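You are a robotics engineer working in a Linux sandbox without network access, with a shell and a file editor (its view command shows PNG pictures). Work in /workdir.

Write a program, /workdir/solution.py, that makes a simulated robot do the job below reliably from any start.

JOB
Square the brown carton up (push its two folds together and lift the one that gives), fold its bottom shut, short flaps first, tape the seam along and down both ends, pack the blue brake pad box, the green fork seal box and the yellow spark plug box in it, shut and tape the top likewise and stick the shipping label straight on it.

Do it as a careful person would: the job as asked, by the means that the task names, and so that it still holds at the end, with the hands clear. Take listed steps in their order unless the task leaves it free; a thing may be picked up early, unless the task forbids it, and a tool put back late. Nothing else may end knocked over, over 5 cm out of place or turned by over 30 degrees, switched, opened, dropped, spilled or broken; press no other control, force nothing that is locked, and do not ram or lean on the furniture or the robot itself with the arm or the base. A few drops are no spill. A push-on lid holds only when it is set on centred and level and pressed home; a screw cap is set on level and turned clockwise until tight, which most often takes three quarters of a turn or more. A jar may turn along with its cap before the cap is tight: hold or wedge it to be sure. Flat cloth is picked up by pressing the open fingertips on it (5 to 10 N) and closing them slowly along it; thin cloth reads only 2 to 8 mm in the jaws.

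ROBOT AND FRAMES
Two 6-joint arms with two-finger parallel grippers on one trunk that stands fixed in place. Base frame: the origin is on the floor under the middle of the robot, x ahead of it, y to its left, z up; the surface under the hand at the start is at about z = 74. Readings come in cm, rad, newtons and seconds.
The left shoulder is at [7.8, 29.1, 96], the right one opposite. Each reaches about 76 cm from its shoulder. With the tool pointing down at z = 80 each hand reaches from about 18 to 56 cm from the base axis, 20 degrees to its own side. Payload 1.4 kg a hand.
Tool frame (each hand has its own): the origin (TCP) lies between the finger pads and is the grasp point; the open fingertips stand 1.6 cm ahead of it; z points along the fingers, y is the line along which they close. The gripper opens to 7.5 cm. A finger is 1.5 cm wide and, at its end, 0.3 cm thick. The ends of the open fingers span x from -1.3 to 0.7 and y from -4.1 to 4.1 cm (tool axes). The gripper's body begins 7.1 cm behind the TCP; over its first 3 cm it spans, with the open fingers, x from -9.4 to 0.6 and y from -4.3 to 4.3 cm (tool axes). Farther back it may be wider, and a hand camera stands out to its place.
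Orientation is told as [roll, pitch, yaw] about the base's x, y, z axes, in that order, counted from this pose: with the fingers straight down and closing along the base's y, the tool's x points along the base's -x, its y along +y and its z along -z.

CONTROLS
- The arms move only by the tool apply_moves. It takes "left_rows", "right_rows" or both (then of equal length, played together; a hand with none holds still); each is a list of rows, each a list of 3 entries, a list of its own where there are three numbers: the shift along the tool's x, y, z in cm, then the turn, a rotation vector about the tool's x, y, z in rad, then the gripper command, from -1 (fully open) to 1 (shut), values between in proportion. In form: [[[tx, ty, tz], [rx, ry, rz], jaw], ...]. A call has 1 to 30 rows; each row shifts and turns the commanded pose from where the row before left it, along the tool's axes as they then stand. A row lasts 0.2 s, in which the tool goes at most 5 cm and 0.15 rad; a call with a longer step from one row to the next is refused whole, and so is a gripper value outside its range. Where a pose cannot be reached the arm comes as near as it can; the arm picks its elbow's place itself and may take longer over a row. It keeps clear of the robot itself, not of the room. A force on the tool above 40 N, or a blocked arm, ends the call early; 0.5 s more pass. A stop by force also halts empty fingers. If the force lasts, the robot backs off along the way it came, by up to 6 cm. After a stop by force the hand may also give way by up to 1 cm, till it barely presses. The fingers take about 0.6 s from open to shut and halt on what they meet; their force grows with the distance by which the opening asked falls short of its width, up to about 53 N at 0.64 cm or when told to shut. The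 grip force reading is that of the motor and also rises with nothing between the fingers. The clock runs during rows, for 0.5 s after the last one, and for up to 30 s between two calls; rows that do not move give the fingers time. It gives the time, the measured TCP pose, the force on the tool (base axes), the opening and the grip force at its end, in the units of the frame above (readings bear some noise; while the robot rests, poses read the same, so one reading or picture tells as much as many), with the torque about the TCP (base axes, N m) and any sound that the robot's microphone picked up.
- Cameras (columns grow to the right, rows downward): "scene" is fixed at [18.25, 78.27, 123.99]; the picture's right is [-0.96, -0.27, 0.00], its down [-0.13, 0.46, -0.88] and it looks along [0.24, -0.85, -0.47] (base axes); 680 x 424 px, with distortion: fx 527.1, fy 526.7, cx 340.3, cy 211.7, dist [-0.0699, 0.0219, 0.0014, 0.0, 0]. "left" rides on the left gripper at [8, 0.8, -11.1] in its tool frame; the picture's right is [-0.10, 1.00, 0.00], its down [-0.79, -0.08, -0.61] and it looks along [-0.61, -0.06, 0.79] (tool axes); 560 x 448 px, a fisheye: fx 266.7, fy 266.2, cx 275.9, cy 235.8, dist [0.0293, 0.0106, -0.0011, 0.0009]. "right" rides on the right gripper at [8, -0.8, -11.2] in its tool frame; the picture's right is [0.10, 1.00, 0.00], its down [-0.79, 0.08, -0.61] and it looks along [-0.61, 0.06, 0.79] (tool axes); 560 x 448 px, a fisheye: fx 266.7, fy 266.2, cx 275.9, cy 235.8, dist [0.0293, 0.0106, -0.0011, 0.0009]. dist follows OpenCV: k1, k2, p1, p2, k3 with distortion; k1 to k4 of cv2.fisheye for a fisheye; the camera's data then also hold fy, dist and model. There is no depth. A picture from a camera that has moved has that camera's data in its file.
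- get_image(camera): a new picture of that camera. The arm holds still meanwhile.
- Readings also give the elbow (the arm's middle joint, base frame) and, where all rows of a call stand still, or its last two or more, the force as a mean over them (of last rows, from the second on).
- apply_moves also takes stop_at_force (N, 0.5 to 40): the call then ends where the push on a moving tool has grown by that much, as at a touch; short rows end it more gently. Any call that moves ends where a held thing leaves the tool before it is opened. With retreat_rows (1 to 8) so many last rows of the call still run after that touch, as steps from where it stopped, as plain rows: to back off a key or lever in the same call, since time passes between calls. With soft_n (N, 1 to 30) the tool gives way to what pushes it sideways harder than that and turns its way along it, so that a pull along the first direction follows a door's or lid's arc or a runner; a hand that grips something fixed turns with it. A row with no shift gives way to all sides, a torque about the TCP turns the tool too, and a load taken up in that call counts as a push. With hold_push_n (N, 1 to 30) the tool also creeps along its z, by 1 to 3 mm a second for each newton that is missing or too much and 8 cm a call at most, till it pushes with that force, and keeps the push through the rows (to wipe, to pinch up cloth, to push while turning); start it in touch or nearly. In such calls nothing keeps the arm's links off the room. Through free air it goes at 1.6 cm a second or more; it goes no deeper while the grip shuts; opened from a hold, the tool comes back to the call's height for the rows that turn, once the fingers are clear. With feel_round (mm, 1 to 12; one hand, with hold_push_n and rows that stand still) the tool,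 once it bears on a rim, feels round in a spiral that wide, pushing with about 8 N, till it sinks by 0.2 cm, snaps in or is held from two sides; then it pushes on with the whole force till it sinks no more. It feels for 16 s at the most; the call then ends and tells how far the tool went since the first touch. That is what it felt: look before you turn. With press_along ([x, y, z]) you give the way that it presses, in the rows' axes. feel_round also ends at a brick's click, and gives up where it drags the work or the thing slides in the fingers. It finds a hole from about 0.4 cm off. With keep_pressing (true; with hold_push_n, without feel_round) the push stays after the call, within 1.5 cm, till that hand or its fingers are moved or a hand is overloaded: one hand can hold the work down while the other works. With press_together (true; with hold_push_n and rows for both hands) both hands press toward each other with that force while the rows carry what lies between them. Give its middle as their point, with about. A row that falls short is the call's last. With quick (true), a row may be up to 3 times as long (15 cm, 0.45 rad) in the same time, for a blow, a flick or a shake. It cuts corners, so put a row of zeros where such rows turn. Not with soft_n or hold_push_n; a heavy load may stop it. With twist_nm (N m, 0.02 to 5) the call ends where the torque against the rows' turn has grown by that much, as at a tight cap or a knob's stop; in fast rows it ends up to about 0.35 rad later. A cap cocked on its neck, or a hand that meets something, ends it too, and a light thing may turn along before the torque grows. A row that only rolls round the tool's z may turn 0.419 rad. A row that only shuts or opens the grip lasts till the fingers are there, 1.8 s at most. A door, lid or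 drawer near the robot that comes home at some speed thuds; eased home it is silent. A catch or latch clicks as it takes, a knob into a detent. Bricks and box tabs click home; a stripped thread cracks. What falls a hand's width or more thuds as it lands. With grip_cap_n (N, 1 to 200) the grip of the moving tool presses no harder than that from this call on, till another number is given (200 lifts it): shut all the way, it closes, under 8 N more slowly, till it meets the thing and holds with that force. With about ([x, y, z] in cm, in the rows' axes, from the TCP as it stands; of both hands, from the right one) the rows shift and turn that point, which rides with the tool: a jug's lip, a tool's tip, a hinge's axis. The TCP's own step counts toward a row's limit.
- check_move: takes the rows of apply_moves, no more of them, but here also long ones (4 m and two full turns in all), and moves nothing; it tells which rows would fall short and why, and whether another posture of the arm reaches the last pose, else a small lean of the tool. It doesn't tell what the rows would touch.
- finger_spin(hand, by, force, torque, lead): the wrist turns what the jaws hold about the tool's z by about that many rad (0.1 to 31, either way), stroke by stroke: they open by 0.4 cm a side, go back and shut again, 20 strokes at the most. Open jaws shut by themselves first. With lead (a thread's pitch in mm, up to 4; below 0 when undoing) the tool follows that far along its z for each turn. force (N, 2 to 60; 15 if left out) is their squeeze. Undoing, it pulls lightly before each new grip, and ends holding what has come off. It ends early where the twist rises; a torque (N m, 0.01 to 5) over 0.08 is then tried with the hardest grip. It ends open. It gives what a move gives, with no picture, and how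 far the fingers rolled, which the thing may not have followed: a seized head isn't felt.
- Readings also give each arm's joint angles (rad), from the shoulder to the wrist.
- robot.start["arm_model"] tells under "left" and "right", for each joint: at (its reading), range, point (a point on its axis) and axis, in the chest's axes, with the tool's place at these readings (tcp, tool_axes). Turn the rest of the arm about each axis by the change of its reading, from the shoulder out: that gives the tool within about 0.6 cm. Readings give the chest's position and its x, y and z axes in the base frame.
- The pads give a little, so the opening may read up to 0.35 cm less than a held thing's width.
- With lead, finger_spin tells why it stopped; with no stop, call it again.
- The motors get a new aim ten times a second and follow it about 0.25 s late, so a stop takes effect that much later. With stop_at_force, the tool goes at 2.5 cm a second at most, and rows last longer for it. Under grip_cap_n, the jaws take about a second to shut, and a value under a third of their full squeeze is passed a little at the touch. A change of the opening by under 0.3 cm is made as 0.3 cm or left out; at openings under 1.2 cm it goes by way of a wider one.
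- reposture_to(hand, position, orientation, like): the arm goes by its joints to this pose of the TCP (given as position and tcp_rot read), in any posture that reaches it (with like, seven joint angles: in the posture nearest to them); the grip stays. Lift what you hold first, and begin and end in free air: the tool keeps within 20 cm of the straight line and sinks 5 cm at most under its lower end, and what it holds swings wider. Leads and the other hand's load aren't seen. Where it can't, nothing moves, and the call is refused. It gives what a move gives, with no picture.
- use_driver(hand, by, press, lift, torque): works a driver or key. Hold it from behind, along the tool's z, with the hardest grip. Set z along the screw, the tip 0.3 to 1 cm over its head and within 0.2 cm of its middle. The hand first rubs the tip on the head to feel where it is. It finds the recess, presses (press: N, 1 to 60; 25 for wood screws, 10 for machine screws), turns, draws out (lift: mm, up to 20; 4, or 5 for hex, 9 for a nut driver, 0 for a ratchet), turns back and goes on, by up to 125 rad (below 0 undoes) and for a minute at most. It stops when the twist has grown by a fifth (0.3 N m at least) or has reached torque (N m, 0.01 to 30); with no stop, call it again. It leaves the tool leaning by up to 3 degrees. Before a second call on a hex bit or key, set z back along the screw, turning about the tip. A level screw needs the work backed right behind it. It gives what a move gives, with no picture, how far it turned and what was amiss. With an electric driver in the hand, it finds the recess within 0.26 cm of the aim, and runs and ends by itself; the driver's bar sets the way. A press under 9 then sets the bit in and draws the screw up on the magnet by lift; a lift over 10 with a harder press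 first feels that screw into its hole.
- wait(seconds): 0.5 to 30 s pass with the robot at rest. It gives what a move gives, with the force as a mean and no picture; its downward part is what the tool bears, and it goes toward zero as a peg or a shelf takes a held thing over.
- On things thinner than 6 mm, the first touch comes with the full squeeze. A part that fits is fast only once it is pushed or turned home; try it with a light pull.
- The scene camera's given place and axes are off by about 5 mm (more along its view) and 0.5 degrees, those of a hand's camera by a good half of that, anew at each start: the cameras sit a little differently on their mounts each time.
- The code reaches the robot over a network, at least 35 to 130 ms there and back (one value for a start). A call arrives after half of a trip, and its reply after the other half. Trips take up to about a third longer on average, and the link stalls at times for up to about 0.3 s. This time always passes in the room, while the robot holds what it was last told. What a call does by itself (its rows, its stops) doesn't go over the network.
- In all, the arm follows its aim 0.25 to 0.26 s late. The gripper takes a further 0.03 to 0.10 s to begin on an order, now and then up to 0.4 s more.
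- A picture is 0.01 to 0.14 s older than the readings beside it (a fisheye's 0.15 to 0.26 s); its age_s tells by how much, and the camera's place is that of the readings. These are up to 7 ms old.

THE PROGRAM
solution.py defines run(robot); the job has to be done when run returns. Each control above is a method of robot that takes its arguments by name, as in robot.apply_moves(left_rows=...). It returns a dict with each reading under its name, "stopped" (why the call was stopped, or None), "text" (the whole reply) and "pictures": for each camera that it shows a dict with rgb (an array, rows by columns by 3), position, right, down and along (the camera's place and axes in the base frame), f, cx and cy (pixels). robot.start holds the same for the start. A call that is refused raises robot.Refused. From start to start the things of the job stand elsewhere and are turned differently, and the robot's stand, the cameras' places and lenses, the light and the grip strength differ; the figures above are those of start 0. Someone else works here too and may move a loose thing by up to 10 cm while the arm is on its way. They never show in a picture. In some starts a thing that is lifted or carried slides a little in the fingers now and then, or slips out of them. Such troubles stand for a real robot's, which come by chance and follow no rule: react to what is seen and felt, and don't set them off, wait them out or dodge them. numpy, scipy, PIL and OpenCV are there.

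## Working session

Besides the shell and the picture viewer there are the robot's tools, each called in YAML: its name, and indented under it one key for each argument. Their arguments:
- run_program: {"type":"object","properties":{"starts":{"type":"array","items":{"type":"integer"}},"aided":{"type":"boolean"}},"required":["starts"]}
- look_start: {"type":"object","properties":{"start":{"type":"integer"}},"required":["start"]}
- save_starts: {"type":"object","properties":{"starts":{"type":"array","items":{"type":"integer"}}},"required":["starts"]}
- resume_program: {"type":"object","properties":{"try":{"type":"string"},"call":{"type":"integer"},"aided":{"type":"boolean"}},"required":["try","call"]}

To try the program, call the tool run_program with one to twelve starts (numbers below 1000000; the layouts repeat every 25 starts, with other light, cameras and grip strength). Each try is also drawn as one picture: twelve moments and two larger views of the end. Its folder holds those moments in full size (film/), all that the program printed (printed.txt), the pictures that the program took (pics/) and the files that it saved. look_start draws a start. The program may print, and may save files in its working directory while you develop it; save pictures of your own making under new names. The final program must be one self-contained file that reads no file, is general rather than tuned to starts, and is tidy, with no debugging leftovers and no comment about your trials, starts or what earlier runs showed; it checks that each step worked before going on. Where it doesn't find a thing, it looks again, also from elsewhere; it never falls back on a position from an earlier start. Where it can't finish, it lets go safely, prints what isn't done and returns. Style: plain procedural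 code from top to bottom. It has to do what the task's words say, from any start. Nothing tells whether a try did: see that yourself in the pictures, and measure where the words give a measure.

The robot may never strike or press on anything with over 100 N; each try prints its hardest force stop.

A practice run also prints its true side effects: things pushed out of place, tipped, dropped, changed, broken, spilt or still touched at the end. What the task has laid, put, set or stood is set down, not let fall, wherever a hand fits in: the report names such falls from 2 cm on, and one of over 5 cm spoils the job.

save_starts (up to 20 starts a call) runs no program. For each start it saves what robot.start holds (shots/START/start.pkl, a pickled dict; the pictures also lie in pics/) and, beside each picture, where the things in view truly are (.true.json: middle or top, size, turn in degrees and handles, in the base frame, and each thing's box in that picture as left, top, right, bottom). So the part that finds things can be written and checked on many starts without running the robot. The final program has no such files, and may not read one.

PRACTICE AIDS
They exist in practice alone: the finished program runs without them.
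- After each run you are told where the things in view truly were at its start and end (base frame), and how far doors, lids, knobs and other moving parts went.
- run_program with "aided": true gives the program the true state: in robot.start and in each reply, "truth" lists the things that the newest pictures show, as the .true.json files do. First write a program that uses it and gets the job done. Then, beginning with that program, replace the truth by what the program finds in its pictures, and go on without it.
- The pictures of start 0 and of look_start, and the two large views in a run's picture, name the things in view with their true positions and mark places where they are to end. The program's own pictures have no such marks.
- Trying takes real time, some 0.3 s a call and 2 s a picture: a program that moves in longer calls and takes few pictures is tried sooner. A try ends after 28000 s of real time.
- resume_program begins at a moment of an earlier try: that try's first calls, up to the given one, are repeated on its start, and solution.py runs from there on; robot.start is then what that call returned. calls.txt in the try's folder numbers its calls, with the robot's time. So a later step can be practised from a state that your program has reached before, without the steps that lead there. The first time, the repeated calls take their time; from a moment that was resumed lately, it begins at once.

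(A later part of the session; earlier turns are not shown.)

View /workdir/v/a.png

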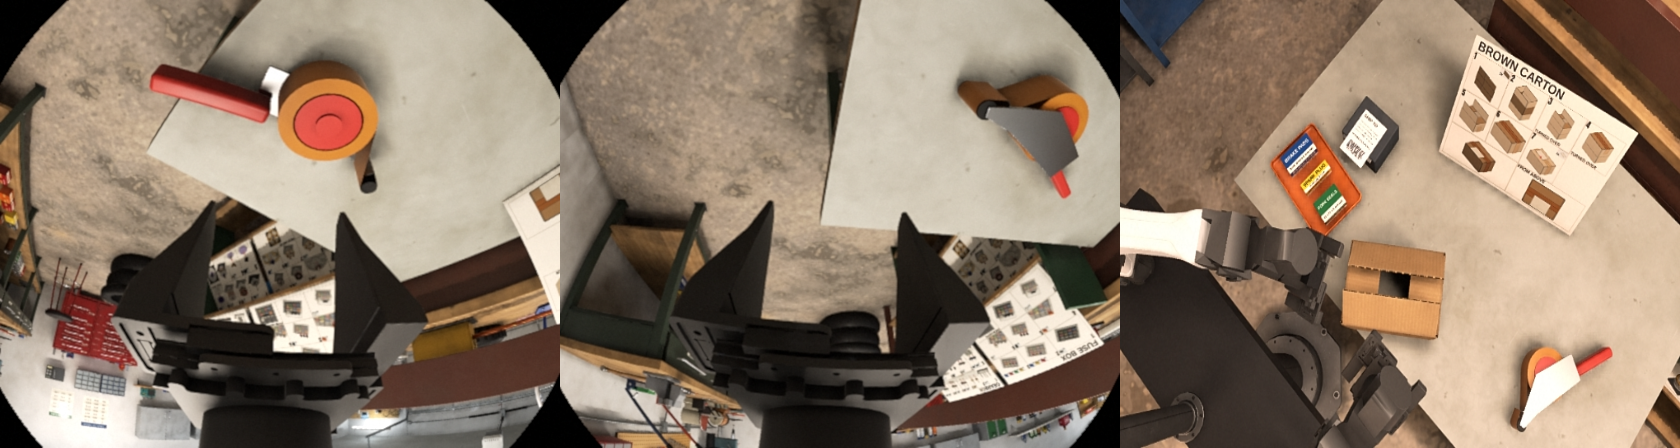

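```bash
cd /workdir; wc -l src/*.py; cat src/g_tape.py
```

```text
   131 src/a_geom.py
   322 src/b_arm.py
   229 src/c_plan.py
   282 src/c_see.py
    92 src/d_cal.py
   219 src/d_find.py
   306 src/e_carton.py
   180 src/f_flaps.py
   327 src/g_tape.py
   181 src/h_pack.py
   114 src/i_label.py
    69 src/y_run.py
    95 src/z_dev.py
  2547 total


# ---------------------------------------------------------------- the tape gun

# The gun is carried about in a grip from behind the handle, but taping needs the reverse grip.
HANDLE = vec(-19.5, 3.2, 0)
WORK_GRIP = (HANDLE, tool(180, -20))
GUN_POINTS = filled([corners(b) for b in GUN], 2.0)
ROLLER = 1.15
END = LONG / 2 + BOARD + ROLLER
BEAR, NONE = 2.4, (0, 0, 0)


def gripping(gun, grip, up=0.0):
    return within(gun, *grip[0]) + up * EZ, gun[1] @ grip[1]


def in_tool(grip, points):
    return (points - grip[0]) @ grip[1]


def handle_grip(point, pitch, rolled, side):
    """A grip on the handle. To reach far, the hand may lean aside, and then grips a little higher."""
    side = np.sign(side) * np.clip(abs(side) - 6, 0, 30)
    return point + EZ * abs(side) / 28, tool(0, pitch, rolled, side)


def note_gun(x, up=1):
    S.spot["gun"], S.room["gun"] = x, carried(upright(*x, GUN_HIGH), mirrored(GUN, up))
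    return up


def seek_gun(x, y):
    """Look for the gun round a place, from elsewhere if need be. Tells which way up it lies."""
    S.room.pop("gun", None)
    for turned, reach in ((0, 15), (30, 20), (-20, 24), (10, 30)):
        zone = corners(block((x - reach, x + reach), (y - 0.8 * reach, y + 0.8 * reach), (GUN_HIGH, GUN_HIGH)))
        found = find_gun(watch("right", zone, reach, 12 + reach, turned), around(x, y, reach + 18))
        if found:
            return note_gun(*found)
    raise Trouble("the tape gun was not found")


def locate_gun():
    """Find the gun again, and turn it over if it has fallen on its back."""
    for _ in range(3):
        if seek_gun(*within(upright(*S.spot["gun"], 0), -14, 3, 0)[:2]) > 0:
            return
        turn_gun_over()
    raise Trouble("the tape gun stays overturned")


def hold_gun(grip):
    S.grip = grip
    carry("right", "gun", in_tool(grip, GUN_POINTS), (4.5, in_tool(grip, vec(-13, 4.5, 0))))
    S.push["right"] = (S.push["right"][0], in_tool(grip, np.zeros(3)))


def grasp_gun(grip, force=200, up=1):
    approach("right", gripping(upright(*S.spot["gun"], GUN_HIGH), grip, 6), OPEN)
    x, share = fit_gun(look("right"), S.spot["gun"], up)
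    log("gun again", x - S.spot["gun"], share)
    if share < 0.35:
        raise Trouble("the tape gun has moved")
    move(v=1, right=gripping(upright(*x, GUN_HIGH), grip))
    settle("right")
    if not shut("right", force, 1.5, 2.8):
        raise Trouble("the tape gun's handle is not between the fingers")
    S.spot["gun"] = x
    S.spot.setdefault("home", x)
    del S.room["gun"]


def take_gun(grip):
    grasp_gun(grip)
    hold_gun(grip)
    move(v=1, right=shifted(S.aim["right"], 3 * EZ)); th('gun', ['right'])


def check_grip():
    """See by its red hub how far the gun has slid in the fingers."""
    cam, (p, R) = look("right"), pose("right")
    Q = R @ S.grip[1].T
    build = lambda x: (carried((p - Q @ (S.grip[0] + (x[0], 0, x[1])), Q), GUN_RED[1:]), [cam])
    x, shares = fit(build, (0, 0), np.zeros(2), (1, 1), [hued(cam, RED, 17)], (40, 25, 12, 6, 4, 4), 0.4)
    log("grip", x, shares)
    if shares[0] > 0.3:
        hold_gun((S.grip[0] + (x[0], 0, x[1]), S.grip[1]))
    if opening("right") < 1.5 or shares[0] <= 0.3 or np.any(np.abs(S.grip[0] - HANDLE) > (2.5, 1, 0.9)):
        raise Trouble("the tape gun has slipped in the fingers")


def release_gun(x):
    """Press the gun onto the bench at x, y and heading, and let go of it."""
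    gun = upright(*x, GUN_HIGH)
    S.push["right"] = (np.zeros(3), S.load["right"][1])
    move(v=0.5, right=gripping(gun, S.grip), push=dict(right=-(S.load["right"][0] + 0.5) * EZ)); th('put', ['right'])
    carry("right", None)
    S.push["right"] = (np.zeros(3), TIP)
    stay("right", n=5, gap=dict(right=OPEN))
    move(v=2, right=gripping(gun, S.grip, 6))
    note_gun(x)


def put_gun(x):
    travel("right", gripping(upright(*x, GUN_HIGH), S.grip, 3))
    settle("right")
    release_gun(x)


def move_gun(x):
    """Set the gun down at x, y and heading; if no grip serves for that, take it to its resting place first."""
    goal = x
    if not S.thing["right"]:
        locate_gun()
        blocks = surroundings("gun")
        for goal, rolled in ((x, 0), (x, 180), (S.spot["rest"], 0), (S.spot["rest"], 180)):
            grip = lambda p: handle_grip(HANDLE - np.clip(p[1], 0, 2) * EX, p[0], rolled, p[2])
            ways = list(itertools.product((upright(*S.spot["gun"], GUN_HIGH), upright(*goal, GUN_HIGH)), (6, 0)))
            p, worst = choose(lambda p: (ease("right", gripping(gun, grip(p), up), blocks, OPEN) for gun, up in ways), (20, 0, 0), (15, 1, 12)); log('take', rolled, p, worst)
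            if worst > -0.3:
                break
        else:
            raise Trouble("there is no room to take the tape gun")
        take_gun(grip(p))
    put_gun(goal)
    locate_gun()
    if norm(S.spot["gun"][:2] - x[:2]) > 3 or abs(wrap(S.spot["gun"][2] - x[2])) > 8:
        raise Trouble("the tape gun does not lie where it is wanted")


def gun_room(x, blocks):
    """How well the gun would lie at x, y and heading: on the bench, and clear of the blocks."""
    gun = upright(*x, GUN_HIGH)
    return min(*((corners(*carried(gun, GUN[:2])).min(0) - S.spot["corner"])[:2] / 2), clearance(gun[0] + GUN_POINTS @ gun[1].T, blocks).min() / 4)


def handle_at(x):
    """The gun's x, y and heading, from those of its handle."""
    return vec(*within(upright(*x, 0), *-HANDLE)[:2], x[2])


def gun_rest(flat):
    """A place for the gun out of the carton's way, where it can be taken in either grip."""
    base, blocks = lying(*flat, 2), surroundings("gun", "carton", "table")
    busy = [(within(base, 0, -18, 0), base[1], vec(14, 8, 9))] + [(*upright(*S.spot[k], TABLE), vec(17, 13, 9)) for k in ("work", "turning")]

    def judge(x):
        yield gun_room(handle_at(x), busy + blocks)
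        for grip, up in itertools.product(((HANDLE, tool(0, 30)), WORK_GRIP), (0, 6)):
            yield ease("right", gripping(upright(*handle_at(x), GUN_HIGH), grip, up), blocks, OPEN)

    return handle_at(decide("set the gun down", judge, (flat[0] - 11, flat[1] - 50, 30), (5, 5, 15)))


def turn_gun_over(length=26.0, steep=60, drag=8):
    """Take the overturned gun loosely by its handle's end and raise that till the gun hangs; grip hard, swing it on, and lay it down
    the right way up, dragging its nose. The numbers tell where its handle comes to lie, and how the hand stands at the start, the top and the end."""
    middle, yaw = within(upright(*S.spot["gun"], 0), -9, -HANDLE[1], 0), S.spot["gun"][2]
    rolled = 180 * (abs(wrap(yaw - heading(middle - (6, -30, 0)))) > 90)
    first = lambda x: handle_grip(vec(-length, -HANDLE[1], 0), x[3], rolled, x[4])

    def grip(x, angle, tilt=90 - steep):
        point = vec(drag * angle / steep - length * cos(angle), HANDLE[1], length * sin(angle))
        return point, tool(0, np.interp(angle, (0, steep), (x[6], x[5] + tilt)), 180 - rolled)

    def laying(x, *how, up=0.0):
        return gripping(upright(*handle_at(x[:3]), GUN_HIGH), grip(x, *how), up)

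    def raising(x, angle):
        start, top = gripping(upright(*S.spot["gun"], GUN_HIGH), first(x)), laying(x, steep, 0, up=5.5)
        p, R = between(start, top, 1 - cos(angle))
        return vec(*p[:2], start[0][2] + (top[0][2] - start[0][2]) * sin(angle)), R

    blocks, things = surroundings("gun"), surroundings("gun", "table")

    def judge(x):
        yield ease("right", raising(x, 90), blocks, 2.2)
        for ahead in (0, drag):
            yield gun_room(handle_at(x[:3]) + ahead * vec(cos(x[2]), sin(x[2]), 0), things) + 0.3
        for goal in (raising(x, 0), shifted(raising(x, 0), 6 * EZ), laying(x, 0), laying(x, 0, up=6)):
            yield ease("right", goal, blocks, OPEN)
        for goal in (raising(x, 35), raising(x, 65), laying(x, steep), laying(x, steep, up=5.5), laying(x, 30)):
            yield ease("right", goal, blocks, 2.2)

    yaw = max((yaw + 180 + d for d in (0, -45, 45)), key=lambda a: choose(judge, (*middle[:2], a, 0, 0, 0, 0), (7, 7, 25, 25, 12, 25, 25))[1])
    x = decide("turn the gun over", judge, (*middle[:2], yaw, 0, 0, 0, 0), (7, 7, 25, 25, 12, 25, 25))
    travel("left", PARK["left"])
    grasp_gun(first(x), 12, -1)
    S.grip = grip(x, 0)
    for load, angles in ((2.5, np.linspace(0, 65, 30)), (4.5, np.linspace(65, 90, 20))):
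        carry("right", "gun", load=(load, np.zeros(3)))
        play(dict(right=[raising(x, angle) for angle in angles])); th('raised', ['right'])
    rest(2)
    stay("right", n=6, grip_cap_n=200)
    move(v=1, right=laying(x, steep, up=5.5))
    move(v=0.5, right=laying(x, steep)); th('tilted', ['right'])
    carry("right", "gun", load=(0.5, np.zeros(3)))
    play(dict(right=[laying(x, angle) for angle in np.linspace(steep, 2, 45)])); th('laid', ['right'])
    release_gun(handle_at(x[:3]))


# ---------------------------------------------------------------- taping

def taping(along, high, lean):
    """The tool's pose with the roller's axis this far along the seam and this high over the carton's top.
    At the ends the roller turns to lie flat on the walls."""
    u, v = -EZ * cos(lean) - EY * sin(lean), EZ * sin(lean) - EY * cos(lean)
    skew = np.clip(88.5 - S.shape[0], -3.5, 2) * np.clip((abs(along) - 10.2) / 2, 0, 1)
    return world(gripping((along * EY + (TOP + high) * EZ, rot(EZ, skew) @ np.column_stack([u, v, np.cross(u, v)])), S.grip))


def roll(*legs):
    """Take the roller through legs (along, high, lean, force, rows). Where it presses, the left hand, if it is on the carton,
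    bears down hard meanwhile. Gives the number of times that the tape was heard to pay out."""
    path, forces = [S.aim["right"]], [S.push["right"][0]]
    for along, high, lean, force, n in legs:
        path += line(path[-1], taping(along, high, lean), n)
        forces += list(np.linspace(forces[-1], way(*force), n + 1)[1:])
    S.heard, light = [], S.push["left"][0]
    if np.any(light) and norm(forces, axis=1).max() > 3:
        hard = light * np.interp(range(len(path) + 7), (-1, 3, len(path) + 2, len(path) + 6), (1, BEAR, BEAR, 1))[:, None]
        play(dict(left=[S.aim["left"]], right=path[:1] * 3 + path + path[-1:] * 4),
             dict(left=hard, right=np.array(forces[:1] * 3 + forces + forces[-1:] * 4)), lenient=1)
    else:
        play(dict(right=path[1:]), dict(right=np.array(forces[1:])), lenient=1)
    G = world((np.zeros(3), np.eye(3)))[1]
    log('roll', legs[-1][:3], G.T @ miss("right"), np.round(G.T @ S.last['right_contact_force']), G.T @ miss("left"), truth().get('brown carton', {}).get('centre'), trail('left'))
    if "snap" in S.heard:
        raise Trouble("the tape parted too soon")
    return S.heard.count("rip")


def tape_end(side, lean, start, stop):
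    """Roll the tape onto an end wall between two depths, and note by the roller where the wall then stands."""
    for force in (5.5, 7):
        roll((side * (END + 0.8), -start, lean, NONE, 4))
        settle("right")
        push, along = vec(0, -side * force, 0), side * END
        taken = roll((along, -start, lean, NONE, 2), (along, -start, lean, push, 3), (along, -stop, lean, push, 10), (along, -stop, lean, 2.2 * unit(push), 3))
        note_carton(shifted(S.place, way(0, miss("right") @ way(0, 1, 0), 0)), S.shape)
        roll((along + side * 0.8, -stop, lean, NONE, 4))
        if taken:
            return
    raise Trouble("the tape does not take on an end of the carton")


def press_shut():
    """Press both long flaps down with the left hand astride the seam."""
    pose_at = lambda x, high: world(at(vec(0, 5, TOP + high), tool(-90, x[0]), TIP))
    blocks = surroundings("carton") + carton_with({FAR: 90, NEAR: 90})
    x = decide("press the flaps shut", lambda x: (ease("left", pose_at(x, high), blocks, OPEN, touching=True) for high in (0, 7)), (25,), (8,))
    approach("left", pose_at(x, 7), OPEN)
    confirm()
    move(v=1, left=pose_at(x, 3.8))
    force = bearable("left", pose_at(x, 0), -9 * EZ)
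    move(v=0.4, left=pose_at(x, 1.5), gap=dict(left=6), push=dict(left=0.8 * force), lenient=2); th('p2', ['left'])
    play(dict(left=line(pose_at(x, 1.5), pose_at(x, 0), 4) + [pose_at(x, 0)] * 9), dict(left=np.outer(np.interp(range(13), (0, 4, 8, 11), (1, 1.7, 1.7, 1)), force)),
         dict(left=4.2), lenient=2); th('p3', ['left']); log('force', force)


def lift_left():
    stay("left", push=dict(left=np.zeros(3)))
    move(v=1, left=shifted(S.aim["left"], 4 * EZ - S.aim["left"][1][:, 2]))
    travel("left", PARK["left"])


def steady(tail, lean):
    """Bear on the top beyond the seam with the flanks of the left fingers, leaving the left end free for the gun."""
    pose_at = lambda x, high=0: fingertips(world((vec(x[2], x[3], TOP + high), np.eye(3)))[0], EZ, tool(x[0], x[1]), 2.5)
    guns = [figure("right", taping(*a, lean)) for a in ((END + 1, -tail), (END + 1, ROLLER + 0.6), (END, -1), (9, ROLLER))]
    blocks = surroundings()

    def judge(x):
        yield (6.4 - x[2]) / 0.8
        yield (9.5 - x[3]) / 2
        yield (x[1] - 62) / 10
        for gun in guns:
            yield ease("left", pose_at(x), blocks, 2.5, gun, True)
            yield ease("left", leading("left", pose_at(x), -8 * BEAR * EZ), ROBOT, 2.5, [part[gun[2] != 1] for part in gun[:2]])
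        yield ease("left", pose_at(x, 4), blocks, 2.5, mate("left"), True)

    x = decide("steady the carton", judge, (heading(way(0, -1, 0)) - 35, 76, 5.3, 7), (20, 8, 1, 3))
    approach("left", pose_at(x, 4), 2.5)
    confirm(2.5)
    move(v=0.5, left=pose_at(x), push=dict(left=bearable("left", pose_at(x), -9 * EZ)), lenient=2); th('steady')


def tape(tail, lean=45):
    """Run the gun's roller up the right end, along the seam and down the left end, and pull away to part the tape."""
    if S.thing["right"]:
        put_gun(S.spot["rest"])
    to_work((FAR, NEAR))
    locate_gun()
    if min(ease("right", gripping(upright(*S.spot["gun"], GUN_HIGH), WORK_GRIP, up), surroundings("gun"), OPEN) for up in (0, 6)) < -0.3:
        move_gun(S.spot["rest"])
    take_gun(WORK_GRIP)
    travel("right", taping(-END - 4, -tail, 0))
    press_shut()
    check_grip()
    tape_end(-1, 0, tail, 1.2); th('end', ['left'])
    if miss("left")[2] > 1.3:
        raise Trouble("the long flaps do not shut")
    roll((-END - 0.8, ROLLER + 0.8, 0, NONE, 5), (-10, ROLLER + 0.8, 0, NONE, 6))
    settle("right")
    down = (0, 0, -6)
    if roll((-10, ROLLER, 0, down, 4), (-2.5, ROLLER, 0, down, 13)) < 2:
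        raise Trouble("the tape does not take on the seam")
    note_flaps({FAR: 90, NEAR: 90})
    lift_left()
    roll((4, ROLLER, 25, down, 13)); th('top')
    steady(tail, lean)
    check_grip()
    if not roll((10.2, ROLLER, lean, down, 13), (10.2, ROLLER + 0.7, lean, NONE, 3)):
        raise Trouble("the tape does not take on the seam")
    roll((END + 0.8, ROLLER + 0.7, lean, NONE, 6))
    tape_end(1, lean, 1.2, tail + 0.3); th('end')
    lift_left()
    S.heard = []
    move(v=1, right=taping(END + 10, 1 - tail, lean)); th('cut')
    if "snap" not in S.heard:
        raise Trouble("the tape was not heard to part")
    put_gun(S.spot["rest"])
    survey((FAR, NEAR))
    if min(S.shape[2][FAR], S.shape[2][NEAR]) < 80:
        raise Trouble("the tape does not hold the flaps shut")
    note_flaps({FAR: 90, NEAR: 90})
```

```bash
cd /workdir; cat src/a_geom.py src/b_arm.py
```

```text
import contextlib
import functools
import itertools
import math
import re

import cv2
import numpy as np
from scipy.spatial.distance import cdist
from scipy.spatial.transform import Rotation

HANDS = ("left", "right")
EX, EY, EZ = np.eye(3)
DOWN = np.diag([-1.0, 1.0, -1.0])
rad, deg, norm = math.radians, math.degrees, np.linalg.norm


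class Trouble(Exception):
    """A step cannot be done."""


# ---------------------------------------------------------------- geometry
# Lengths are in cm, angles in degrees (joints: radians). A pose is (point, axes);
# a block is (middle, axes, half sizes).

def vec(*a):
    return np.array(a, float)


def unit(v):
    return np.asarray(v, float) / norm(v, axis=-1, keepdims=True)


def sin(degrees):
    return math.sin(rad(degrees))


def cos(degrees):
    return math.cos(rad(degrees))


def turn(w):
    """Rotation by a rotation vector in degrees."""
    return cv2.Rodrigues(np.radians(np.asarray(w, float)))[0]


def rot(axis, degrees):
    return turn(unit(axis) * degrees)


def turn_of(R):
    return np.degrees(Rotation.from_matrix(R).as_rotvec())


def heading(v):
    return deg(math.atan2(v[1], v[0]))


def wrap(angle, period=360.0):
    return (angle + period / 2) % period - period / 2


def tool(yaw=0.0, pitch=0.0, roll=0.0, side=0.0):
    """Tool axes: fingers down, raised by pitch toward the heading yaw, leant to the left by side, rolled."""
    return rot(EZ, yaw) @ rot(EY, -pitch) @ rot(EX, side) @ rot(EZ, roll) @ DOWN


def at(place, R, point):
    """The pose that puts a point, given in the tool's axes, at a place."""
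    return np.asarray(place, float) - R @ np.asarray(point, float), R


def between(a, b, t):
    return a[0] + (b[0] - a[0]) * t, a[1] @ turn(turn_of(a[1].T @ b[1]) * t)


def line(a, b, n):
    return [between(a, b, i / n) for i in range(1, n + 1)]


def steps(a, b, cm, degrees):
    return max(1, math.ceil(max(norm(b[0] - a[0]) / cm, norm(turn_of(a[1].T @ b[1])) / degrees)))


def depth(origin, dirs, blocks):
    """Distance along each ray to the nearest block (inf where there is none)."""
    best = np.full(len(dirs), np.inf)
    for c, A, s in blocks:
        o, d = (origin - c) @ A, dirs @ A + 1e-12
        t0, t1 = (-s - o) / d, (s - o) / d
        near, far = np.minimum(t0, t1).max(1), np.maximum(t0, t1).min(1)
        best = np.where((near < far) & (near > 0), np.minimum(best, near), best)
    return best


def clearance(points, blocks):
    """Distance from each point to the nearest block (below 0: inside)."""
    c, A, s = (np.array(part) for part in zip(*blocks))
    d = np.abs((points - c[:, None]) @ A) - s[:, None]
    return (np.sqrt((np.maximum(d, 0) ** 2).sum(2)) + np.minimum(d.max(2), 0)).min(0)


def within(frame, *point):
    return frame[0] + frame[1] @ vec(*point)


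def upright(x, y, yaw, z):
    return vec(x, y, z), rot(EZ, yaw)


def carried(frame, blocks):
    return [(within(frame, *c), frame[1] @ A, s) for c, A, s in blocks]


def corners(*blocks):
    return np.vstack([c + (np.array(list(itertools.product((-1, 1), repeat=3))) * s) @ A.T for c, A, s in blocks])


def swung(goal, hinge, axis, angle):
    Q = rot(axis, angle)
    return hinge + Q @ (goal[0] - hinge), Q @ goal[1]


def shifted(goal, by):
    return goal[0] + by, goal[1]


def block(x, y, z):
    """The upright block between these bounds."""
    bounds = np.array([x, y, z], float)
    return bounds.mean(1), np.eye(3), (bounds[:, 1] - bounds[:, 0]) / 2


# ---------------------------------------------------------------- the arms

LIMITS = np.array([[-2.583, 3.019], [-1.536, 2.059], [0.035, 3.054], [-1.536, 1.536], [0.035, 3.107], [-2.059, 2.059]])
UPPER, FORE, CRANK = 26.4, math.hypot(24.5, 6.0), math.atan2(6.0, 24.5)
STIFFNESS = vec(80, 80, 80, 10, 10, 10)                     # of the motors, N m per rad
FLEX = np.radians([0.05, 0.045, 0.08, 0.32, 0.6, 0.5])      # behind the motors, rad per N m
BACKLASH = np.radians([0.16, 0.08, 0.04, 0.03, 0.08, 0.09])
SAG = np.radians([0, -0.1, -0.2, 0, 0, 0])
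TIP = vec(-0.2, 0, 1.6)
OPEN = 7.5


class S:
    """What the program keeps between its steps."""
    robot = last = None
    cal = {}    # per camera: errors of the arm's base (6), its joints (6) and the camera's mount (6)
    cmd = {}    # pose last commanded, as the motors count it
    aim = {}    # true pose last wanted
    lag = {}    # side of each joint's friction band, -1 to 1
    trim = {}   # joint offsets that make up for what is left of the sag
    push = {}   # force that the hand is to exert, and where (tool axes)
    load = {}   # weight that the hand carries, and where (tool axes)
    gap = {}    # opening last asked for
    held = {}   # points of what the hand carries (tool axes)
    thing = {}  # name of what the hand carries
    room = {}   # blocks of each thing to keep clear of
    white = {}  # tint of the bench in each camera
    eye = {}    # a picture by each hand's camera, for planning where to look from
    spot = {}   # x, y and heading of each loose thing where it was last seen or set down
    size = {}   # length, width and height of each box as it lies
    lost = set(HANDS)       # the hands whose commanded pose is not known for sure
    heard = []  # sounds since the list was last emptied
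    grip = None             # where and how the carried thing is held
    place = shape = None    # the carton's pose; its corner angle and the angles of its lower and upper flaps


def side_of(hand):
    return 1 if hand == "left" else -1


def fk(hand, q):
    """Tool pose as the motors count it, and the six joints' points and axes."""
    s = side_of(hand)
    p, R, points, axes = vec(6, 30 * s, 96), np.eye(3), [], []
    for axis, angle, link in zip((-s * EZ, EY, EY, EY, s * EX, s * EZ), np.degrees(q) - (0, 0, 90, 90, 90, 0),
                                 ((2, 0, 0), (0, 0, UPPER), (24.5, 0, 6), (0, 0, -7.4), (0, 0, 0), (-4.4, 0, -16.63))):
        points.append(p)
        axes.append(R @ axis)
        R = R @ turn(axis * angle)
        p = p + R @ link
    return p, R @ DOWN, np.array(points), np.array(axes)


def ik(hand, p, R):
    """Joint angles for a pose as the motors count it, and their margin to the limits (below 0: out of reach)."""
    s = side_of(hand)
    w = p - R @ vec(4.4, 0, 16.63) - vec(6, 30 * s, 96)
    yaw = math.atan2(w[1], w[0])
    M = rot(EZ, -deg(yaw)) @ R @ DOWN
    pitch, side, roll = math.atan2(M[0, 2], M[2, 2]), -math.asin(np.clip(M[1, 2], -1, 1)), math.atan2(M[1, 0], M[1, 1])
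    r, h = math.hypot(w[0], w[1]) - 2 + 7.4 * math.sin(pitch), w[2] + 7.4 * math.cos(pitch)
    d = math.hypot(r, h)
    bend = math.acos(np.clip((d * d - UPPER**2 - FORE**2) / (2 * UPPER * FORE), -1, 1))
    lift = math.atan2(r, h) - math.atan2(FORE * math.sin(bend), UPPER + FORE * math.cos(bend))
    q = vec(-s * yaw, lift, bend + CRANK, pitch - lift - bend - CRANK + math.pi, math.pi / 2 + s * side, s * roll)
    return q, min(np.min(q - LIMITS[:, 0]), np.min(LIMITS[:, 1] - q), (UPPER + FORE - d) / 10, (math.hypot(w[0], w[1]) - 3) / 15)


def torques(hand, q, force, point):
    """Joint torques (N m) of a force at a point of the tool."""
    p, R, points, axes = fk(hand, q)
    return (np.cross(p + R @ point - points, force) * axes).sum(1) / 100


def weight(hand, q):
    """Joint torques (N m) of the arm's own weight."""
    p, R, points, axes = fk(hand, q)
    masses = [(1.47, points[1:3].mean(0), 2), (0.98, points[2:4].mean(0), 3), (0.47, points[3], 3),
              (0.4, points[4], 4), (0.8, p + R @ vec(-3, 0, -9), 6)]
    return sum((np.cross(c - points, -0.0981 * m * EZ) * axes).sum(1) * (np.arange(6) < n) for m, c, n in masses)


def friction(q):
    """How far each joint trails its aim; it grows with the weight that the joint bears."""
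    fore, hand = math.sin(q[1] + q[2] - CRANK), math.sin(q[1] + q[2] + q[3] - math.pi)
    return np.radians([0.38, 0.3 + 0.11 * abs(6.2 * math.sin(q[1]) + 5.2 * fore - 1.1 * hand), 0.8, 0.6 + 0.5 * abs(hand), 0.75, 0.65])


def effort(hand, q, push=None):
    """Joint torques that the hand's push and its load call for."""
    force, point = S.push[hand] if push is None else push
    return torques(hand, q, force, point) + torques(hand, q, S.load[hand][0] * EZ, S.load[hand][1])


def bent(hand, q):
    """Motor angles plus the give of the parts behind the motors."""
    return q + FLEX * (weight(hand, q) - effort(hand, q)) - BACKLASH * S.lag[hand]


def calibrated(hand, q, cal):
    """True tool pose for joint angles q."""
    p, R = fk(hand, q + np.radians(cal[6:12]))[:2]
    base, tilt = vec(6, 30 * side_of(hand), 96), turn(cal[3:6])
    return base + cal[:3] + tilt @ (p - base), tilt @ R


def solve(hand, goal):
    """Joint angles for a true tool pose, and their margin to the limits."""
    cal = S.cal[hand]
    base, tilt = vec(6, 30 * side_of(hand), 96), turn(cal[3:6])
    q, margin = ik(hand, base + tilt.T @ (goal[0] - cal[:3] - base), tilt.T @ goal[1])
    q = q - np.radians(cal[6:12])
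    return q, min(margin, np.min(q - LIMITS[:, 0]), np.min(LIMITS[:, 1] - q))


def reading(hand, reply=None):
    reply = reply or S.last
    return np.array(reply[hand + "_position"], float), Rotation.from_euler("xyz", reply[hand + "_tcp_rot"]).as_matrix() @ DOWN


def joints(hand):
    return bent(hand, ik(hand, *reading(hand))[0])


def pose(hand):
    return calibrated(hand, joints(hand), S.cal[hand])


def where(hand, point=TIP):
    p, R = pose(hand)
    return p + R @ point


def opening(hand):
    return S.last[hand + "_finger_gap"]


def hand_parts(goal, gap):
    """The hand as convex sets of points: two fingers, the body, the wrist and the camera."""
    def cuts(*rows):
        return np.array([(x, y, z) for z, xs, ys in rows for x in xs for y in ys], float)
    g, w = gap / 2, 5.9 - 0.15 * gap
    finger = cuts((1.6, (-1.0, 0.6), (g, g + 0.3)), (-1, (-2.6, 0.7), (g, g + 0.75)), (-6.6, (-8.0, 0.7), (g, g + 2.6)))
    parts = [finger, finger * (1, -1, 1), cuts((-7.1, (-9.4, 0.6), (-w, w)), (-10.1, (-9.4, 0.6), (-w, w))),
             cuts((-10, (-7.4, -1.4), (-3, 3)), (-19.5, (-7.4, -1.4), (-3, 3))),
             cuts((-9.8, (7.3, 10.5), (-2.3, 2.3)), (-13.5, (-1.4, 10.5), (-2.3, 2.3)))]
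    return [goal[0] + part @ goal[1].T for part in parts]


def skeleton(hand, q):
    """The arm as a line through its shoulder, elbow, crank and two wrist joints to the wrist's motor."""
    points, axes = fk(hand, q)[2:]
    crank = points[2] + rot(axes[2], deg(CRANK) - 90) @ (points[3] - points[2]) * 6 / FORE
    return np.array([*points[1:3], crank, *points[3:5], points[4] + 7 * side_of(hand) * axes[4] + 0.2 * (points[3] - points[4])])


def arm_parts(hand):
    """The arm's links as convex sets of points."""
    points = skeleton(hand, joints(hand) + np.radians(S.cal[hand][6:12])) + S.cal[hand][:3]
    ball = 4.6 * np.vstack([np.eye(3), -np.eye(3), unit(np.array(np.meshgrid(*[(-1, 1)] * 3)).reshape(3, -1).T)])
    return [np.vstack([a + ball, b + ball]) for a, b in zip(points, points[1:])]


# ---------------------------------------------------------------- moving

def resync(hand):
    """Take the measured pose as the commanded one."""
    S.lag[hand], S.trim[hand], S.push[hand] = np.zeros(6), np.zeros(6), (np.zeros(3), TIP)
    S.cmd[hand], S.aim[hand] = reading(hand), pose(hand)


def regain(*hands):
    """Rows count from the commanded pose; where that is in doubt, send the arm to the pose that it is taken to be."""
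    for hand in sorted(S.lost.intersection(hands)):
        p, R = S.cmd[hand]
        with contextlib.suppress(S.robot.Refused):
            S.last = S.robot.reposture_to(hand=hand, position=p.tolist(), orientation=Rotation.from_matrix(R @ DOWN).as_euler("xyz").tolist(),
                                          like=list(S.last[hand + "_joint angles"]))
            S.lost.discard(hand); log_reply()
        log('regain', hand, hand not in S.lost, trail(hand))


def carry(hand, name, points=np.zeros((0, 3)), load=(0.0, TIP)):
    S.thing[hand], S.held[hand], S.load[hand] = name, points, load


def begin(robot):
    S.robot, S.last = robot, robot.start
    S.cal["scene"] = np.zeros(18)
    for hand in HANDS:
        S.cal[hand] = np.r_[0, 0, 0, 0, -1.0, np.zeros(13)]
        S.gap[hand] = min(OPEN, opening(hand))
        carry(hand, None)
        resync(hand)


def commands(hand, path, push):
    """Commanded poses for a path of true ones: each joint is aimed past its friction, sag and load."""
    (before, room), (f0, point) = solve(hand, S.aim[hand]), S.push[hand]
    forces = push if np.ndim(push) == 2 else np.linspace(f0, f0 if push is None else push, len(path) + 1)[1:]
    solved = [solve(hand, goal) for goal in path]
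    if min(margin for _, margin in solved) < min(0.005, room - 0.02):
        log("REACH", hand, *min(((q, m, g[0]) for (q, m), g in zip(solved, path)), key=lambda s: s[1]))
        raise Trouble(f"a place is out of the {hand} hand's reach")
    out = []
    for (q, _), force in zip(solved, forces):
        S.push[hand] = (force, point)
        S.lag[hand] = np.clip(S.lag[hand] + (q - before) / rad(0.25), -1, 1)
        S.trim[hand] = S.trim[hand] * np.exp(-np.abs(q - before) / rad(8))
        before = q
        c = 2 * q - bent(hand, q) + S.lag[hand] * friction(q) + SAG + S.trim[hand] + effort(hand, q) / STIFFNESS
        c = np.clip(c, LIMITS[:, 0] + 0.01, LIMITS[:, 1] - 0.01)
        c[2] = max(c[2], CRANK + 0.12)
        out.append(fk(hand, c)[:2])
    S.aim[hand] = path[-1]
    return out


def leading(hand, goal, force):
    """The pose to aim for so that the soft arm stands at goal and its fingertips exert a force."""
    q = solve(hand, goal)[0]
    return calibrated(hand, q + torques(hand, q, force, TIP) * (1 / STIFFNESS + FLEX), S.cal[hand])


def bearable(hand, goal, force, lead=7.5):
    """The force, cut down so that the arm does not count as blocked for trailing its aim at the end of a call."""
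    return force * min(1, lead / norm(leading(hand, goal, force)[0] - goal[0]))


def play(paths, push=None, gap=None, lenient=0, **options):
    """Run a path of true poses for one hand or both, going over to the given pushes and openings.
    If lenient, it goes on that many times after a stop that has left the hands on their way, pushing a little less."""
    push, gap = push or {}, gap or {}
    n = max(len(path) for path in paths.values())
    aims = {h: (path + [path[-1]] * n)[:n] for h, path in paths.items()}
    gaps = {h: np.linspace(S.gap[h], gap.get(h, S.gap[h]), n + 1)[1:] for h in paths}
    cmds = {h: commands(h, aims[h], push.get(h)) for h in paths}
    S.gap.update(gap)
    rows, owners = {h: [] for h in paths}, []
    for i in range(n):
        k = max(steps(S.cmd[h], cmds[h][i], 4.85, 8.3) for h in paths)
        owners += [i] * k
        for h in paths:
            for q, Q in line(S.cmd[h], cmds[h][i], k):
                p, R = S.cmd[h]
                t, w = (R.T @ (q - p)).round(2), np.radians(turn_of(R.T @ Q)).round(3)
                t, w = t * (norm(t) > 0.045), w * (norm(w) > 0.0025)
                rows[h].append([t.tolist(), w.tolist(), float(1 - 2 * gaps[h][i] / OPEN)])
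                S.cmd[h] = (p + R @ t, R @ turn(np.degrees(w)))
    for k in range(0, len(owners), 30):
        S.last = S.robot.apply_moves(**{h + "_rows": r[k:k + 30] for h, r in rows.items()}, **options)
        log_reply()
        S.heard += re.findall(r"rip|snap|thud", "".join(re.findall(r"heard.*", S.last["text"])))
        short = np.array(re.findall(r"short by ([\d.]+) cm and ([\d.]+) rad", S.last["text"]), float).reshape(-1, 2)
        S.lost.update(paths if len(short) else ())
        stop = S.last["stopped"] or "out of reach" * bool((short > (0.9, 0.07)).any())
        if stop:
            row = re.search(r"row (\d+)", stop)
            reached, wanted = owners[:k + (int(row.group(1)) if row else 30)][-1], dict(S.push)
            ahead = {h: aims[h][reached:] if h in paths else [S.aim[h]] for h in HANDS}
            for h in HANDS:
                if h in paths and S.thing[h] and "left the tool" in stop:
                    S.spot[S.thing[h]], lenient = vec(*where(h)[:2], 0), 0
                    carry(h, None)
                resync(h)
                S.lost.add(h)
            regain(*HANDS)
            if not (lenient and row) or max(norm(pose(h)[0] - ahead[h][0][0]) for h in HANDS) > 3.5:
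                raise Trouble("a move was " + stop)
            S.push.update({h: (0.85 * force, point) for h, (force, point) in wanted.items()})
            return play({h: ahead[h] + ahead[h][-1:] for h in HANDS}, lenient=lenient - 1, **options)


def move(v=4.0, n=1, push=None, gap=None, lenient=0, **goals):
    """Go in a straight line, at v cm a row and in at least n rows."""
    n = max(n, *(steps(S.aim[h], goal, v, min(6.5, 2 + 2 * v)) for h, goal in goals.items()))
    play({h: line(S.aim[h], goal, n) for h, goal in goals.items()}, push, gap, lenient)


def swing(gap=None, **goals):
    """Go through free air by the joints."""
    ends = {h: (solve(h, S.aim[h])[0], solve(h, goal)[0]) for h, goal in goals.items()}
    n = max(int(np.abs(b - a).max() / 0.085) + 2 for a, b in ends.values())
    play({h: [calibrated(h, a + (b - a) * i / n, S.cal[h]) for i in range(1, n)] + [goals[h]] * 2
          for h, (a, b) in ends.items()}, gap=gap)
    regain(*goals)


def stay(*hands, n=3, push=None, gap=None, **options):
    play({h: [S.aim[h]] * n for h in hands}, push, gap, **options)


def settle(*hands, tol=0.15, rounds=3):
    """Trim away what the hands have fallen short of their aims."""
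    for _ in range(rounds):
        todo = [h for h in hands if norm(pose(h)[0] - S.aim[h][0]) > tol or norm(turn_of(pose(h)[1].T @ S.aim[h][1])) > 6 * tol]
        if not todo:
            return
        for h in todo:
            short = solve(h, S.aim[h])[0] - joints(h)
            off = np.abs(short) > np.radians([0.12, 0.12, 0.15, 0.25, 0.25, 0.5])
            S.trim[h] = np.where(off & (S.lag[h] * np.sign(short) > 0.9), S.trim[h] + 0.8 * short, S.trim[h])
            S.lag[h] = np.where(off, np.sign(short), S.lag[h])
        stay(*todo, n=2)


def rest(seconds):
    S.last = S.robot.wait(seconds=seconds)


def miss(hand):
    """How far the point that pushes is from where it should be."""
    return where(hand, S.push[hand][1]) - within(S.aim[hand], *S.push[hand][1])


def shut(hand, force, thinnest, thickest):
    """Close the fingers; is something of this thickness between them?"""
    stay(hand, n=7, gap={hand: 0}, grip_cap_n=force)
    stay(hand)
    return thinnest <= opening(hand) <= thickest
```

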